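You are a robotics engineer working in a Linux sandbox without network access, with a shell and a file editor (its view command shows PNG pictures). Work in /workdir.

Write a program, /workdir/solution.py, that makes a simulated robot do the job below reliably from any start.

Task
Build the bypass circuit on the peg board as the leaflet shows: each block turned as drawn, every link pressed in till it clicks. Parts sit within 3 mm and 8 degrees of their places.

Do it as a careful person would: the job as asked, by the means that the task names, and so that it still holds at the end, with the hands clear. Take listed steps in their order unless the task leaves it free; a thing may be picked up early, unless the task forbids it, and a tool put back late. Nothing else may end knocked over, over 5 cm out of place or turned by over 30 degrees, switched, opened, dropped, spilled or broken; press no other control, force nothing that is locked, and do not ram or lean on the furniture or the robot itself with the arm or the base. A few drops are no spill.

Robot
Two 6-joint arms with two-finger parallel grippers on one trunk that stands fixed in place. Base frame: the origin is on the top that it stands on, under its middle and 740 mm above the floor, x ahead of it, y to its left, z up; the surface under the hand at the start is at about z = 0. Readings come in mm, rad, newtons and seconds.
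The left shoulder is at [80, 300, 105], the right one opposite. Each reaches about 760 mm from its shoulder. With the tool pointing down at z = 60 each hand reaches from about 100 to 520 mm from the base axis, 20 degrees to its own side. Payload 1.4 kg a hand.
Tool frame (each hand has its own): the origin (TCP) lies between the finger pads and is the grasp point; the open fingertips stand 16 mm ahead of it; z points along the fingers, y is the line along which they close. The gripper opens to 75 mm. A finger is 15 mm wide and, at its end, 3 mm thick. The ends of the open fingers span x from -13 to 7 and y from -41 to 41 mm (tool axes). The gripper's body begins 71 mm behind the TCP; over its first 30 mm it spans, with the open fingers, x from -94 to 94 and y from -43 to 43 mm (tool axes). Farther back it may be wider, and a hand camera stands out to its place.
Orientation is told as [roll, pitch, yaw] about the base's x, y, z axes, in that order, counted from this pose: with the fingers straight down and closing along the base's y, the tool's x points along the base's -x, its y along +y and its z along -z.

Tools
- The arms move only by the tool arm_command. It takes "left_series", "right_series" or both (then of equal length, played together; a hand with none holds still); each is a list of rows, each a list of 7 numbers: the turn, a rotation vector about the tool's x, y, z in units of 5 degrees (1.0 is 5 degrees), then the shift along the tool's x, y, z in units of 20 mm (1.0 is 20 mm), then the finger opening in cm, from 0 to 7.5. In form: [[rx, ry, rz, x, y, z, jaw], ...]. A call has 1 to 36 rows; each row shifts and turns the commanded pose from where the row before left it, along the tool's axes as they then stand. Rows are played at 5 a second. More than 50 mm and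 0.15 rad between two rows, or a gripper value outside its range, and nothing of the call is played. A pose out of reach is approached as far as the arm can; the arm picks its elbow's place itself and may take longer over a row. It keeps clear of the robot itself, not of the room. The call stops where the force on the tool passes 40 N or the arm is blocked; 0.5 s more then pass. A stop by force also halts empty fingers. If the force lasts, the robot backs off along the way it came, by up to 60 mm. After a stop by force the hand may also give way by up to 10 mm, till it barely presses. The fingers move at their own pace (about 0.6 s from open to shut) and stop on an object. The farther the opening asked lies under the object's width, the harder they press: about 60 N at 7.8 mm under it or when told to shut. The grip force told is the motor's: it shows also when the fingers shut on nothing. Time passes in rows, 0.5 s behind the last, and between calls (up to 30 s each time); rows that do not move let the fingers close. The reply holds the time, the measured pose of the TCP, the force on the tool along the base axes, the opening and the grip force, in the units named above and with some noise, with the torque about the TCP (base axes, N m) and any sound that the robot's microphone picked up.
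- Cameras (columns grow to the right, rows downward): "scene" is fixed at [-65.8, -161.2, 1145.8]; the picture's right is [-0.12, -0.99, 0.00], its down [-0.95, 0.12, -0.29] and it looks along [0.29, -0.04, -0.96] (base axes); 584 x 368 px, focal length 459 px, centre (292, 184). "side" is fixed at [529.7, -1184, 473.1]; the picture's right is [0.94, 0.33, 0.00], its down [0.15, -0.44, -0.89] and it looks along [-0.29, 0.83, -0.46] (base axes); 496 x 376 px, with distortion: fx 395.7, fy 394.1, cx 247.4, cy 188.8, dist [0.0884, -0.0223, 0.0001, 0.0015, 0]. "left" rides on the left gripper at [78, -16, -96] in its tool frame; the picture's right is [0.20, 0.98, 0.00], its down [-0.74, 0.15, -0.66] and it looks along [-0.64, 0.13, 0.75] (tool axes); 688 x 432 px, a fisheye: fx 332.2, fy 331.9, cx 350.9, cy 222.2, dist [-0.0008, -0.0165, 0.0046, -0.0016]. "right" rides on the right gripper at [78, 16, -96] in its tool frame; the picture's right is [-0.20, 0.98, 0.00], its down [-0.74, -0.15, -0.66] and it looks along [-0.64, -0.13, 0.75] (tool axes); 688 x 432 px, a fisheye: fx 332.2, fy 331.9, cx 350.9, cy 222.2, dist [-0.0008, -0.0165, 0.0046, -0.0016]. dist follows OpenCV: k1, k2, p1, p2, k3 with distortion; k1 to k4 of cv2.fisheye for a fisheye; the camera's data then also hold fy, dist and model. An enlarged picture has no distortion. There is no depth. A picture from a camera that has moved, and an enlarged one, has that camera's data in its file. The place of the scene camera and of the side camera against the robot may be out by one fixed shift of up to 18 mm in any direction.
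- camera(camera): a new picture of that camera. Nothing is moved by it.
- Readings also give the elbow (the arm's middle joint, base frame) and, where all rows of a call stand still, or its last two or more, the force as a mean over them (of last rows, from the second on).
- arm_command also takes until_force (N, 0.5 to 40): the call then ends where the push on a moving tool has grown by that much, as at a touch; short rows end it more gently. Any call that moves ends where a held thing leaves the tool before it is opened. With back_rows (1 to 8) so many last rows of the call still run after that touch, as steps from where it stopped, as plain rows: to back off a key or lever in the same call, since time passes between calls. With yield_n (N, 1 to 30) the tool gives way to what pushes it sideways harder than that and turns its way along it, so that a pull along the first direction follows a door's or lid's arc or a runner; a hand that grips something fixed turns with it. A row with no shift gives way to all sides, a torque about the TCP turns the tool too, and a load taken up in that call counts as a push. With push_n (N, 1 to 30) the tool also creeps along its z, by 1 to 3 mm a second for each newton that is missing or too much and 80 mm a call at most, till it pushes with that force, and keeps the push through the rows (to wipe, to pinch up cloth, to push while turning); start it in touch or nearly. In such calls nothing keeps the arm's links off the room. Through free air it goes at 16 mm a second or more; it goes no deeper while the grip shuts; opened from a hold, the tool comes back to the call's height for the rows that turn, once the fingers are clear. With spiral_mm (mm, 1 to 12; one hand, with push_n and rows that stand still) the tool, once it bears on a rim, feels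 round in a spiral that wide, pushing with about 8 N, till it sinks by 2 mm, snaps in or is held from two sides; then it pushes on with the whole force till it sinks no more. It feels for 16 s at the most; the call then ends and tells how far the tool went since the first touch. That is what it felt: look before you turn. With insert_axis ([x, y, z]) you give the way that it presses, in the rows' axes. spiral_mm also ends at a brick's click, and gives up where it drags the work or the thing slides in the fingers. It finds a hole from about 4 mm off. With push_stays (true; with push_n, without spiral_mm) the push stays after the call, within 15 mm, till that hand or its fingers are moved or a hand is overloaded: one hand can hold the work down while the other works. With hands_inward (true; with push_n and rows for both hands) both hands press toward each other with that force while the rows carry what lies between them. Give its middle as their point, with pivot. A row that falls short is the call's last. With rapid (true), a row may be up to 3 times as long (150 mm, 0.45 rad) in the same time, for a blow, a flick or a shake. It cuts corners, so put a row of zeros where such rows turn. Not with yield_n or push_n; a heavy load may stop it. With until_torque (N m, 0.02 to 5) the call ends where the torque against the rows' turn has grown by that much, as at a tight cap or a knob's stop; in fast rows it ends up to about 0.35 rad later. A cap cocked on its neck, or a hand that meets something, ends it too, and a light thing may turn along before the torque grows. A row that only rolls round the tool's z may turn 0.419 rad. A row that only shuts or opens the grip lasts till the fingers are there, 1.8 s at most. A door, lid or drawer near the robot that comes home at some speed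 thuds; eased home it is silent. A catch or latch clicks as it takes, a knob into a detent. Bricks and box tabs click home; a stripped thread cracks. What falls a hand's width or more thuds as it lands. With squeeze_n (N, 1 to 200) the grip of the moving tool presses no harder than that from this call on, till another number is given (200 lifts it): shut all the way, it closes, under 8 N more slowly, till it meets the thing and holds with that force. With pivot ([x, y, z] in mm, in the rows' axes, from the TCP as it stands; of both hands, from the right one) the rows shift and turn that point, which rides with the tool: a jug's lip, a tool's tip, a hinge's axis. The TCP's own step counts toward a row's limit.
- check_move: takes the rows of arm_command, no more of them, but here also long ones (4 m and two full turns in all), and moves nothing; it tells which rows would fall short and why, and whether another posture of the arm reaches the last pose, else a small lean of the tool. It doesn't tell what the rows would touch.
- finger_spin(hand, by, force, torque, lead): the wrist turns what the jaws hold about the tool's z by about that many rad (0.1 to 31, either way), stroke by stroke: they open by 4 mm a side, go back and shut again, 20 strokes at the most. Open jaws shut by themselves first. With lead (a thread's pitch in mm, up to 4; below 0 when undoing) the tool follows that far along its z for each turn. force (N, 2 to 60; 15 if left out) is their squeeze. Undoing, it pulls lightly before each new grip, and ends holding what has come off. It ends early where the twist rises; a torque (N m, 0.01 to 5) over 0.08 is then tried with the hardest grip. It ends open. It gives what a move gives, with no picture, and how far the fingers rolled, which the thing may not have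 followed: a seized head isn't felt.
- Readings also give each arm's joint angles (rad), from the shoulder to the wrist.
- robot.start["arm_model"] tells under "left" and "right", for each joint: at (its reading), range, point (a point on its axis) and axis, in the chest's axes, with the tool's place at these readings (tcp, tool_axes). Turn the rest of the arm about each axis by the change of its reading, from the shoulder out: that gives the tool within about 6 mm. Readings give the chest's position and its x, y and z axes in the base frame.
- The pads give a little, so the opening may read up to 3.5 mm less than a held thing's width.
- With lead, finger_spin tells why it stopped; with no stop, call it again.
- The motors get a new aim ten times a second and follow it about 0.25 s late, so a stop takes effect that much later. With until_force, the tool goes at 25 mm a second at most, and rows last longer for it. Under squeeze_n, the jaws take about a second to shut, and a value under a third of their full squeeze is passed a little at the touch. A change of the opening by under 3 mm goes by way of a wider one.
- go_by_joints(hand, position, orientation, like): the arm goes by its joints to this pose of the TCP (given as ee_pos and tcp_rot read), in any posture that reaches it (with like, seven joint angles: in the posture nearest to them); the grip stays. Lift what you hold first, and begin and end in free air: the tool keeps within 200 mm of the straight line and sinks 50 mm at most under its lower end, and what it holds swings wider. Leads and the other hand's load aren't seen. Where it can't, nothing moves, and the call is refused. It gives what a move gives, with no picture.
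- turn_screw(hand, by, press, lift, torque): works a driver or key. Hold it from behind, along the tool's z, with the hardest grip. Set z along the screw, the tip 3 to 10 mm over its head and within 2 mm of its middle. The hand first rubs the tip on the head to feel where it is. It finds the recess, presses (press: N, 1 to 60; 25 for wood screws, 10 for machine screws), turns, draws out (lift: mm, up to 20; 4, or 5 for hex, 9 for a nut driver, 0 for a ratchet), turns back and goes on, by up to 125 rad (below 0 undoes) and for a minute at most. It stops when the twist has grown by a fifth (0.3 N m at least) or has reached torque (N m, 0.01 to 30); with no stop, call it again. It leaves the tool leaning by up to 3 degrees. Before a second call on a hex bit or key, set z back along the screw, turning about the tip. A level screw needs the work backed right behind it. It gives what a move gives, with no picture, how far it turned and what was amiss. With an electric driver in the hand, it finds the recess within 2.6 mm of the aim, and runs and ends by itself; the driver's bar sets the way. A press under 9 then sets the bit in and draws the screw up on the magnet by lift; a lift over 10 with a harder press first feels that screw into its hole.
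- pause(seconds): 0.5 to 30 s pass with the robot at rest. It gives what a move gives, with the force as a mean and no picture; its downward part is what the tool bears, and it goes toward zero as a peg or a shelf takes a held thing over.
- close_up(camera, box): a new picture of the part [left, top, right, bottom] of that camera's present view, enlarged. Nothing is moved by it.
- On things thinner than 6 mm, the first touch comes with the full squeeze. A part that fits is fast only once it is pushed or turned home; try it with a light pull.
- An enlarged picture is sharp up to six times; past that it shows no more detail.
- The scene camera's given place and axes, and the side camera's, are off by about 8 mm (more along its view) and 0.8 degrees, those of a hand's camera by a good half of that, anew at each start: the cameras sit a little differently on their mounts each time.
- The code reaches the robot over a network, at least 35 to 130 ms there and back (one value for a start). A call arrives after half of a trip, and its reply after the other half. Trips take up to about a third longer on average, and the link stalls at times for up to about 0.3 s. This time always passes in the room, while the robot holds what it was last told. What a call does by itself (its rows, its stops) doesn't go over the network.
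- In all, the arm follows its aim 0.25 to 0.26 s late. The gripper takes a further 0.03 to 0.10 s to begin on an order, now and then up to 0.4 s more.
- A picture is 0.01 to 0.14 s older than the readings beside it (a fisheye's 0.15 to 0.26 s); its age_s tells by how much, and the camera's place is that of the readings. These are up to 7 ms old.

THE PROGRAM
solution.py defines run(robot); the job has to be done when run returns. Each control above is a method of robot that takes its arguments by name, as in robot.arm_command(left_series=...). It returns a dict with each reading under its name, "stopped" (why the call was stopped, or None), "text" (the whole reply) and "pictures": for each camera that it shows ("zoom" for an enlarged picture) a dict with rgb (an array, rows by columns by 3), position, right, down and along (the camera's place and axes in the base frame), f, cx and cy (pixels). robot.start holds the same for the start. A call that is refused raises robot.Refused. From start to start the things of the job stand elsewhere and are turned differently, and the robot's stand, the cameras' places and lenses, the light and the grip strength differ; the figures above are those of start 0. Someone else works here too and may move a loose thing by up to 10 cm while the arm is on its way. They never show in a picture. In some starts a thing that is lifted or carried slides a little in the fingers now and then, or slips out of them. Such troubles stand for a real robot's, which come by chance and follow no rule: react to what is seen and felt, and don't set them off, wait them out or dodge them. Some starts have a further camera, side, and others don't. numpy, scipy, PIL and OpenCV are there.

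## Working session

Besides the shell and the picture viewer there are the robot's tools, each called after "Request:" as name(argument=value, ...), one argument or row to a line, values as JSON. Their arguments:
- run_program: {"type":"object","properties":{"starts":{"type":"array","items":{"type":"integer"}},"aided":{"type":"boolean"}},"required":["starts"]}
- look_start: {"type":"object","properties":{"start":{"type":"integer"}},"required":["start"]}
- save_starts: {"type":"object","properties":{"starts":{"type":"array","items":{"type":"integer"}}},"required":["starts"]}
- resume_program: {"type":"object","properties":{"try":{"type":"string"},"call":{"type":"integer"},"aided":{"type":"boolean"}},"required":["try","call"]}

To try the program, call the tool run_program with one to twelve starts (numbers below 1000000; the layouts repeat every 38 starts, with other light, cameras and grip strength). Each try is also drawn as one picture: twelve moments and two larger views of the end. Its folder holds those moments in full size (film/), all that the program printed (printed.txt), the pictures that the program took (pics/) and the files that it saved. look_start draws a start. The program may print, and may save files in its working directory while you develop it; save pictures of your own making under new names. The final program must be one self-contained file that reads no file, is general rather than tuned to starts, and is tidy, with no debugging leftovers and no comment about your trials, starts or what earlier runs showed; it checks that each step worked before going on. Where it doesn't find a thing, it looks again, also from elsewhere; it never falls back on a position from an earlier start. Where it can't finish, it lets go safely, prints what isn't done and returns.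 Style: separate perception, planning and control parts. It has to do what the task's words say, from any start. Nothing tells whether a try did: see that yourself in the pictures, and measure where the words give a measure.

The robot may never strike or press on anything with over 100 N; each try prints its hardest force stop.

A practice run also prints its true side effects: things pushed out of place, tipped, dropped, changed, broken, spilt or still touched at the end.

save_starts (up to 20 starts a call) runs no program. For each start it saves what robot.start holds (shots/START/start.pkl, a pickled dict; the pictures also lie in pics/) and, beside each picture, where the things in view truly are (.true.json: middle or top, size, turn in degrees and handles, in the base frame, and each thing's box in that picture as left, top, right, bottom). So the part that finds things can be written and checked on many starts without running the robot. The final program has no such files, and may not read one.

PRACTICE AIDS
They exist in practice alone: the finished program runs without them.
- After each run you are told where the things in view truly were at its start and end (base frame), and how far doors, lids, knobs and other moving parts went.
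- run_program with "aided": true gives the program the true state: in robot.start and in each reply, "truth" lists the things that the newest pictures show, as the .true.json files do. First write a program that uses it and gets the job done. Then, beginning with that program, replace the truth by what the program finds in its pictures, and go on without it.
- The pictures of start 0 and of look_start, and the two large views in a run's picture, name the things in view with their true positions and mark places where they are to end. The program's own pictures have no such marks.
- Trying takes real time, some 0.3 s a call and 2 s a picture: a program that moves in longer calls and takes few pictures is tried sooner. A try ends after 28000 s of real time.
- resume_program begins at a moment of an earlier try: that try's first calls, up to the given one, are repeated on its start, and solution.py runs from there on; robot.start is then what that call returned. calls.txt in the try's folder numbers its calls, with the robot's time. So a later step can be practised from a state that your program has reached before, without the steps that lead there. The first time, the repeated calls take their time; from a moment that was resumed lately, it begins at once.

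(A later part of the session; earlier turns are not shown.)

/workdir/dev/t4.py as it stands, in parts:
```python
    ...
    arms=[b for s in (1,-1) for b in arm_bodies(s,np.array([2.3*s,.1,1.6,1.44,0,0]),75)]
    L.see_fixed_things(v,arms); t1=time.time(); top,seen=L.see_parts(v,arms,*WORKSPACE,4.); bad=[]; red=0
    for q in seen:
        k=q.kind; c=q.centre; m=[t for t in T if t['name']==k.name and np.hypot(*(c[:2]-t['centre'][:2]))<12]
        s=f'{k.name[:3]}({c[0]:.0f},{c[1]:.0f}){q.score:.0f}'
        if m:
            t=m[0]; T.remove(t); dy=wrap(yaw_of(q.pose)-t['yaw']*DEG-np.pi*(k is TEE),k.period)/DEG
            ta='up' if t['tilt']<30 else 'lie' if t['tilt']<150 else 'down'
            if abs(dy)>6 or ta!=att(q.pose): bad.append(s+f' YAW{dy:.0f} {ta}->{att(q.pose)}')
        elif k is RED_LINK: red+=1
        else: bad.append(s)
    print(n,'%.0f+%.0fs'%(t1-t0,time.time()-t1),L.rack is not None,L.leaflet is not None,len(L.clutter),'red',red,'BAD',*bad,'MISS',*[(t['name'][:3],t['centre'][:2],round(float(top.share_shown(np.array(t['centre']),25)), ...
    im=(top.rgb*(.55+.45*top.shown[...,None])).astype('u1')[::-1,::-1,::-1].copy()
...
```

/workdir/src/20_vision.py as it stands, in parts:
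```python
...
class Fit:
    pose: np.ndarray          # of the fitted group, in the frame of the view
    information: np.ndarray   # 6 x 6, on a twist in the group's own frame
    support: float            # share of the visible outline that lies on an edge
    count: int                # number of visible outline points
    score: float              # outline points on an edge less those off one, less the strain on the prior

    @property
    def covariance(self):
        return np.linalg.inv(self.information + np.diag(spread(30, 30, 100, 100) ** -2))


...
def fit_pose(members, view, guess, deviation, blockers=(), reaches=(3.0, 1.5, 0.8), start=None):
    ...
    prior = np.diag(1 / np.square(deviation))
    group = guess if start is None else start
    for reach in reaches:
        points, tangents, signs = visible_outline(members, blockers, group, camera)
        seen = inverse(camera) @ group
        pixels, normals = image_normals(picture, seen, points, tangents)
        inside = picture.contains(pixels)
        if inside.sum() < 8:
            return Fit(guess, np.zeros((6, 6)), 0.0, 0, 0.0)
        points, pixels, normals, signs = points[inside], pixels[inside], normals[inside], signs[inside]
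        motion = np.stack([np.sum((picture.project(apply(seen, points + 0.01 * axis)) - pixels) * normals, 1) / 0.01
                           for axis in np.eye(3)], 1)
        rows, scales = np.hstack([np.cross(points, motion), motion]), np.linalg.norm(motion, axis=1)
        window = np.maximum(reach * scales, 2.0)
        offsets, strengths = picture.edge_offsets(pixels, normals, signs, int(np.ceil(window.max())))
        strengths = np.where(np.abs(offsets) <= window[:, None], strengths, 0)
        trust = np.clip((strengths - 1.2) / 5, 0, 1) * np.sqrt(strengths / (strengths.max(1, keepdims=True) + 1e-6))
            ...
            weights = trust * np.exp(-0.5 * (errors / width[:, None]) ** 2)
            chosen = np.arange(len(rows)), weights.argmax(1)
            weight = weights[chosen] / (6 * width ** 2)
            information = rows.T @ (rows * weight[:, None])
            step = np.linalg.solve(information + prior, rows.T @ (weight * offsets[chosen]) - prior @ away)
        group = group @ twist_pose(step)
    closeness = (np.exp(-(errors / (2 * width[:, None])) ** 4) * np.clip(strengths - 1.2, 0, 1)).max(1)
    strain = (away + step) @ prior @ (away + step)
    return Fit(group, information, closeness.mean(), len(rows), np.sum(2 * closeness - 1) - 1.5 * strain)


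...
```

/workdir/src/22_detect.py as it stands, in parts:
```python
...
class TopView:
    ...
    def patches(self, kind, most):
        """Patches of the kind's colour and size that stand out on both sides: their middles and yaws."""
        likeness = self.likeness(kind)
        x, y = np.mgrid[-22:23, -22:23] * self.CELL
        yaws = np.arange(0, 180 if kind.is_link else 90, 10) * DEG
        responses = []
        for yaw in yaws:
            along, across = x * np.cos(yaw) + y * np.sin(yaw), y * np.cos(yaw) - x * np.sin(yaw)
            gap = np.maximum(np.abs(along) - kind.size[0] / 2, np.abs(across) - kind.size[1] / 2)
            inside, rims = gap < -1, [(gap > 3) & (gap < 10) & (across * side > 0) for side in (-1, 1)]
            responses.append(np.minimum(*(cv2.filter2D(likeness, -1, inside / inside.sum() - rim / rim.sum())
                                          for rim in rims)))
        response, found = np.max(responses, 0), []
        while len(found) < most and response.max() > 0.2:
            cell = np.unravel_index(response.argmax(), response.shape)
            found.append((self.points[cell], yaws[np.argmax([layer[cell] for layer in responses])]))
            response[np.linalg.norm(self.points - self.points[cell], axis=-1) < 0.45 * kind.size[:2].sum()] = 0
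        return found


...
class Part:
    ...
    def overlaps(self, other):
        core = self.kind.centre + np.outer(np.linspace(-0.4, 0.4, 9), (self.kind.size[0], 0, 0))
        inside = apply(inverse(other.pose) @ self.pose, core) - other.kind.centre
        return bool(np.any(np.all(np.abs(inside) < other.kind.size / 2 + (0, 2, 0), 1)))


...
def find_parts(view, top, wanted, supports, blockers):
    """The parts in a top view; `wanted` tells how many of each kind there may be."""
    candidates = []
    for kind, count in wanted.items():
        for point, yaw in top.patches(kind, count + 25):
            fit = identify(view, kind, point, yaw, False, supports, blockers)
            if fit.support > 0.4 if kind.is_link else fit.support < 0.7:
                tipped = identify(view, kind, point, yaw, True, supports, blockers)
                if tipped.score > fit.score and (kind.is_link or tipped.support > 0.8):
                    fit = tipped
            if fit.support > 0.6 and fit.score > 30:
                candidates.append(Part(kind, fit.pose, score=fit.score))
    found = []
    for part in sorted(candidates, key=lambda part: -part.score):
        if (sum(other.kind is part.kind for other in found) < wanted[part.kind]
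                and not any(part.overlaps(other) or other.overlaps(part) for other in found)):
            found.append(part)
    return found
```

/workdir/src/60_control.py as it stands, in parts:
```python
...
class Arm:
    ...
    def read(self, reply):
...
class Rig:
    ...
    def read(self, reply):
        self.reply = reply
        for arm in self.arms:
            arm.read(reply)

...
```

```bash
cd /workdir; python3 - <<'E'
p='/workdir/src/20_vision.py'; s=open(p).read()
s=s.replace('''    count: int                # number of visible outline points
''','''    firmness: float           # the same share for the edges of the worst supported direction
    count: int                # number of visible outline points
''')
s=s.replace("return Fit(guess, np.zeros((6, 6)), 0.0, 0, 0.0)","return Fit(guess, np.zeros((6, 6)), 0.0, 0.0, 0, 0.0)")
s=s.replace('''    return Fit(group, information, closeness.mean(), len(rows), np.sum(2 * closeness - 1) - 1.5 * strain)''','''    firmness = np.linalg.eigvals(np.linalg.solve(normals.T @ normals + np.eye(2), normals.T * closeness @ normals))
    return Fit(group, information, closeness.mean(), firmness.real.min(), len(rows),
               np.sum(2 * closeness - 1) - 1.5 * strain)''')
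open(p,'w').write(s)
p='/workdir/src/22_detect.py'; s=open(p).read()
s=s.replace("yaws[np.argmax([layer[cell] for layer in responses])]))","yaws[np.argmax([layer[cell] for layer in responses])], response[cell]))")
s=s.replace("for point, yaw in top.patches","for point, yaw, response in top.patches")
s=s.replace("candidates.append(Part(kind, fit.pose, score=fit.score))","candidates.append(Part(kind, fit.pose, score=fit.score)); candidates[-1].dbg=(response,fit.support,fit.firmness)")
s=s.replace('''        if (sum(other.kind is part.kind for other in found) < wanted[part.kind]
                and not any(part.overlaps(other) or other.overlaps(part) for other in found)):''','''        if not any(part.overlaps(other) or other.overlaps(part) for other in found):''')
open(p,'w').write(s)
E
cd dev; sed -i "s/{q.score:.0f}'/'+str(np.array(q.dbg))/; s/t=m\[0\]; T.remove(t);/t=m[0]; T.remove(t); G.append(q.dbg);/; s/bad=\[\]; red=0/bad=[]; red=0; G=[]/; s/'red',red,/'red',red,np.min(G,0),/; s/elif k is RED_LINK: red+=1/elif k is RED_LINK: red+=1; G.append(q.dbg)/" t4.py; export OMP_NUM_THREADS=1; (python3 t4.py 0 1 2 3 4 5 6 7 8 9 >/tmp/a & python3 t4.py 10 11 12 13 14 15 16 17 18 19 >/tmp/b; wait; cat /tmp/a /tmp/b | sed 's/True True//; s/MISS.*//')
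```

```text
0 3+8s  3 red 2 [0.45 0.73 0.57] BAD sho(256,-448)[0.6  0.75 0.42] sho(555,-463)[0.67 0.92 0.72] sho(325,-466)[0.57 0.77 0.1 ] sho(521,-186)[0.58 0.67 0.44] sho(530,-272)[0.58 0.69 0.5 ] sho(543,-359)[0.52 0.84 0.65] sho(519,-125)[0.68 0.82 0.53] 
1 3+9s  2 red 5 [0.21 0.72 0.24] BAD sho(256,301)[0.67 0.75 0.46] sho(262,349)[0.57 0.63 0.48] sho(549,396)[1.07 0.88 0.54] sho(549,452)[1.11 0.86 0.6 ] sho(548,236)[0.81 0.85 0.56] sho(545,509)[1.16 0.76 0.55] sho(543,137)[0.92 0.81 0.44] 
2 3+10s  3 red 4 [0.45 0.65 0.51] BAD sho(257,-348)[0.53 0.77 0.25] sho(262,-152)[0.59 0.68 0.5 ] sho(254,-253)[0.39 0.65 0.23] sho(541,-92)[0.41 0.91 0.71] sen(81,-221)[0.31 0.82 0.74] sho(531,-465)[0.53 0.83 0.54] sho(295,-134)[0.4  0.63 0.23] 
3 4+9s  4 red 4 [0.43 0.71 0.45] BAD sho(490,249)[0.7  0.8  0.37] sho(512,-11)[0.66 0.78 0.22] sho(521,-121)[0.55 0.77 0.29] sho(265,251)[0.87 0.62 0.5 ] sho(514,50)[0.69 0.95 0.48] sho(504,168)[0.65 0.97 0.41] sho(506,96)[0.62 0.86 0.35] 
4 4+10s  3 red 4 [0.52 0.76 0.71] BAD sho(257,-397)[0.41 0.77 0.11] sho(257,-442)[0.61 0.63 0.26] sho(558,-207)[0.56 0.69 0.47] sho(276,-256)[0.79 0.61 0.54] 
5 3+11s  3 red 4 [0.22 0.69 0.55] BAD sho(268,46)[0.55 0.69 0.46] sho(456,-7)[0.45 0.8  0.41] sho(282,-166)[0.39 0.67 0.6 ] sho(264,13)[0.5  0.6  0.32] sho(322,65)[0.37 0.6  0.32] 
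6 3+10s  4 red 4 [0.42 0.75 0.64] BAD sho(181,-640)[1.26 0.82 0.71] YAW-0 up->lie sho(253,-323)[0.53 0.66 0.49] sho(551,-271)[0.42 0.74 0.57] sho(266,-152)[0.66 0.64 0.6 ] sho(549,-200)[0.44 0.96 0.55] sho(326,-134)[0.58 0.62 0.41] sho(544,-91)[0.51 0.97 0.54] sho(565,-460)[0.48 0.98 0.27] sho(460,-213)[0.49 0.62 0.44] 
7 4+10s  4 red 3 [0.43 0.7  0.65] BAD sho(206,55)[0.53 0.82 0.39] sho(206,1)[0.65 0.79 0.49] sho(271,-116)[0.55 0.98 0.38] sho(213,95)[0.55 0.71 0.41] sho(340,-116)[0.56 0.89 0.51] sho(512,-202)[0.93 0.76 0.56] sho(511,77)[0.85 0.73 0.45] sho(510,138)[0.91 0.71 0.39] sho(514,-106)[0.8  0.87 0.51] sho(514,-39)[0.83 0.85 0.49] sho(278,120)[0.46 0.62 0.44] 
8 4+13s  3 red 4 [0.38 0.63 0.45] BAD sho(543,-143)[0.42 0.96 0.78] sho(464,-320)[0.38 0.73 0.21] sho(299,-137)[0.49 0.66 0.39] sho(264,-151)[0.5  0.7  0.67] sho(463,-194)[0.41 0.7  0.16] sho(380,-130)[0.38 0.75 0.3 ] sho(463,-260)[0.37 0.65 0.17] sho(699,459)[0.6  0.63 0.18] sho(417,-372)[0.39 0.6  0.56] sho(277,-370)[0.37 0.62 0.45] 
9 4+12s  4 red 4 [0.33 0.67 0.61] BAD sho(456,-347)[0.49 0.99 0.68] sho(693,21)[0.42 0.92 0.59] sho(456,-214)[0.5  0.83 0.23] sho(265,-151)[0.5  0.67 0.57] sen(74,373)[0.22 0.92 0.81] sho(296,-134)[0.4  0.66 0.41] sho(408,-366)[0.44 0.71 0.29] 
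10 3+8s  4 red 5 [0.28 0.64 0.18] BAD sho(254,114)[0.53 0.64 0.14] sho(301,166)[0.46 0.69 0.1 ] sho(550,-201)[0.74 0.91 0.69] sho(262,148)[0.73 0.62 0.45] sho(549,-27)[0.78 0.86 0.62] sho(280,-65)[0.47 0.63 0.35] sho(551,126)[0.93 0.78 0.5 ] sho(550,-147)[0.59 0.78 0.55] sho(548,174)[0.76 0.76 0.51] 
11 3+10s  3 red 4 [0.48 0.68 0.53] BAD sho(380,-133)[0.55 0.96 0.4 ] sen(42,-220)[0.29 0.91 0.56] sho(259,-191)[0.57 0.66 0.33] sho(266,-152)[0.6 0.6 0.3] sho(461,-207)[0.5  0.61 0.29] sen(75,-373)[0.37 0.83 0.72] 
12 4+11s  3 red 4 [0.34 0.63 0.43] BAD sho(621,-582)[0.57 0.81 0.18] sho(377,16)[0.56 0.81 0.06] sho(300,16)[0.39 0.67 0.26] sho(281,-215)[0.61 0.66 0.65] sho(457,-66)[0.42 0.79 0.34] sho(264,-2)[0.49 0.66 0.24] sen(41,-222)[0.33 0.87 0.82] 
13 4+8s  3 red 4 [0.43 0.64 0.56] BAD sho(326,-134)[0.68 0.8  0.03] sho(540,-240)[0.62 0.77 0.54] sho(539,-383)[0.63 0.73 0.6 ] sen(36,-225)[0.32 0.88 0.53] sho(275,-157)[0.81 0.63 0.57] sho(543,-75)[0.66 0.95 0.43] sho(541,-318)[0.62 0.91 0.37] 
14 3+9s  3 red 4 [0.43 0.71 0.61] BAD sho(568,-414)[0.97 0.93 0.72] sho(567,-86)[0.96 0.86 0.41] sho(568,-327)[0.94 0.92 0.66] sho(565,-242)[0.86 0.79 0.32] sho(262,-154)[0.67 0.64 0.45] sho(570,-165)[0.88 1.   0.32] 
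15 3+9s  4 red 4 [0.49 0.71 0.58] BAD sho(257,-45)[0.56 0.75 0.36] sho(262,149)[0.71 0.68 0.5 ] sho(255,76)[0.52 0.69 0.13] sho(323,-72)[0.53 0.73 0.63] sho(563,211)[0.88 0.69 0.62] sho(554,-84)[0.82 0.85 0.52] sho(562,-19)[0.82 0.94 0.7 ] sho(559,36)[0.87 0.84 0.46] sho(567,147)[0.86 0.87 0.46] sho(552,-162)[0.75 0.77 0.54] sho(437,-73)[0.47 0.61 0.44] 
16 3+9s  3 red 3 [0.38 0.76 0.57] BAD sho(140,-519)[1.27 0.76 0.57] YAW-0 up->lie sho(560,-361)[0.59 0.84 0.68] sho(558,-142)[0.68 0.65 0.54] sho(262,-154)[0.6  0.62 0.42] sho(-67,182)[0.51 0.65 0.51] sho(561,-235)[0.6  0.84 0.57] sho(256,-173)[0.47 0.62 0.43] sho(562,-51)[0.82 0.83 0.45] sho(322,-134)[0.52 0.62 0.32] sho(567,-188)[0.68 1.   0.1 ] sho(560,-421)[0.65 0.76 0.57] sho(566,-290)[0.62 1.   0.01] 
17 3+10s  6 red 5 [0.23 0.78 0.49] BAD sho(330,166)[0.63 0.76 0.38] sho(530,88)[0.71 0.77 0.42] sho(265,150)[0.65 0.66 0.48] sho(532,2)[0.75 0.75 0.37] sho(387,166)[0.56 0.7  0.47] sho(529,187)[0.86 0.73 0.47] sho(252,59)[0.58 0.63 0.38] sho(533,-104)[0.69 0.73 0.37] sho(534,-179)[0.65 0.7  0.34] sen(85,232)[0.38 0.83 0.25] 
18 4+10s  4 red 3 [0.38 0.7  0.56] BAD sho(328,-134)[0.5  1.   0.54] sho(264,-150)[0.66 0.71 0.51] sho(533,-90)[0.55 0.86 0.65] sho(544,-247)[0.48 0.77 0.43] sho(565,-458)[0.45 0.94 0.65] sho(541,-139)[0.53 0.99 0.29] sho(549,-196)[0.49 0.95 0.35] 
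19 4+11s  4 red 4 [0.4  0.66 0.61] BAD sho(395,-166)[0.65 0.99 0.14] sho(264,-60)[0.67 0.7  0.14] sho(263,45)[0.64 0.65 0.43] sho(256,-112)[0.59 0.65 0.19] sho(297,67)[0.59 0.68 0.09] sho(551,-138)[0.89 0.81 0.6 ] sho(549,94)[1.07 0.63 0.54] sho(549,-41)[0.9  0.82 0.51] sho(557,143)[0.95 0.78 0.54] sho(555,212)[1.09 0.82 0.45] sho(552,15)[1.04 0.77 0.52] 
```

```bash
cd /workdir; python3 - <<'E'
p='/workdir/src/22_detect.py'; s=open(p).read()
a=s.index("            inside, rims = gap"); b=s.index("        response, found = np.max")
s=s[:a]+'''            rim, end = (gap > 3) & (gap < 10), np.abs(across) < kind.size[1] / 2
            zones = [gap < -1] + [rim & ~end & (across * side > 0) for side in (-1, 1)]
            zones += [rim & end & (along * side > 0) for side in (-1, 1)]
            inside, left, right, front, back = (cv2.filter2D(likeness, -1, zone / zone.sum()) for zone in zones)
            responses.append(inside - np.maximum(np.maximum(left, right), np.minimum(front, back)))
'''+s[b:]
s=s.replace("that stand out on both sides:","that stand out on both sides and at an end:")
s=s.replace("if fit.support > 0.6 and fit.score > 30:","if fit.support > 0.6 and fit.firmness > 0.35 and fit.score > 55:").replace("count + 25","count + 15")
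open(p,'w').write(s)
E
cd dev; export OMP_NUM_THREADS=1; (python3 t4.py 0 1 2 3 4 5 6 7 8 9 >/tmp/a & python3 t4.py 10 11 12 13 14 15 16 17 18 19 >/tmp/b; wait; cat /tmp/a /tmp/b | sed 's/True True//' | cut -c1-200)
```

```text
0 4+12s  3 red 2 [0.47 0.73 0.57] BAD sho(555,-463)[0.72 0.92 0.72] MISS ('tee', [167.0, -288.0], 0.99)
1 4+11s  2 red 5 [0.22 0.72 0.38] BAD sho(256,313)[0.61 0.78 0.41] sho(262,349)[0.6  0.63 0.48] MISS
2 4+12s  3 red 4 [0.47 0.65 0.51] BAD sho(262,-152)[0.62 0.68 0.5 ] MISS ('sho', [143.0, -357.0], 0.09)
3 4+12s  4 red 4 [0.43 0.71 0.45] BAD MISS ('sho', [128.0, 166.0], 1.0)
4 4+11s  3 red 4 [0.51 0.76 0.71] BAD sho(258,-273)[0.52 0.71 0.62] MISS ('sho', [112.0, -464.0], 0.1) ('sho', [109.0, -573.0], 0.28)
5 4+11s  3 red 4 [0.24 0.69 0.55] BAD sho(268,46)[0.57 0.69 0.46] MISS
6 4+12s  4 red 4 [0.47 0.75 0.64] BAD sho(181,-640)[1.26 0.82 0.71] YAW-0 up->lie MISS
7 3+9s  4 red 3 [0.46 0.7  0.65] BAD sho(213,95)[0.58 0.71 0.41] sho(512,-202)[0.99 0.76 0.56] sho(206,0)[0.56 0.69 0.35] MISS
8 4+13s  3 red 4 [0.38 0.63 0.45] BAD sho(264,-151)[0.51 0.7  0.67] MISS
9 4+13s  4 red 4 [0.33 0.67 0.61] BAD sho(456,-347)[0.5  0.99 0.68] sho(267,-153)[0.52 0.63 0.44] MISS
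10 4+11s  4 red 4 [0.54 0.73 0.62] BAD sho(550,132)[0.63 0.9  0.47] MISS ('elb', [139.0, 432.0], 0.32)
11 4+12s  3 red 4 [0.48 0.68 0.53] BAD sho(381,-133)[0.5  0.98 0.53] sho(334,-133)[0.58 0.85 0.38] MISS
12 4+13s  3 red 4 [0.34 0.63 0.43] BAD sho(281,-215)[0.62 0.66 0.65] MISS
13 4+10s  3 red 4 [0.43 0.64 0.56] BAD MISS
14 3+11s  3 red 4 [0.45 0.71 0.61] BAD sho(568,-414)[1.02 0.93 0.72] sho(568,-327)[0.6  0.93 0.71] sho(567,-104)[0.53 0.84 0.36] sho(262,-154)[0.7  0.64 0.45] MISS
15 4+10s  4 red 4 [0.53 0.71 0.58] BAD sho(257,-45)[0.57 0.75 0.36] sho(262,149)[0.74 0.68 0.5 ] sho(563,211)[0.94 0.69 0.62] MISS
16 4+11s  3 red 3 [0.43 0.76 0.57] BAD sho(140,-519)[1.27 0.76 0.57] YAW-0 up->lie sho(248,-338)[0.5  0.74 0.45] MISS
17 3+10s  6 red 4 [0.53 0.78 0.53] BAD sho(263,151)[0.65 0.65 0.36] MISS
18 4+12s  4 red 3 [0.43 0.7  0.56] BAD sho(264,-150)[0.7  0.71 0.51] sho(533,-90)[0.62 0.86 0.65] MISS ('sho', [117.0, -592.0], 0.0)
19 4+11s  4 red 5 [0.26 0.66 0.49] BAD sho(552,-67)[0.67 0.91 0.56] sho(265,-63)[0.64 0.69 0.42] sho(263,45)[0.67 0.65 0.43] MISS
```

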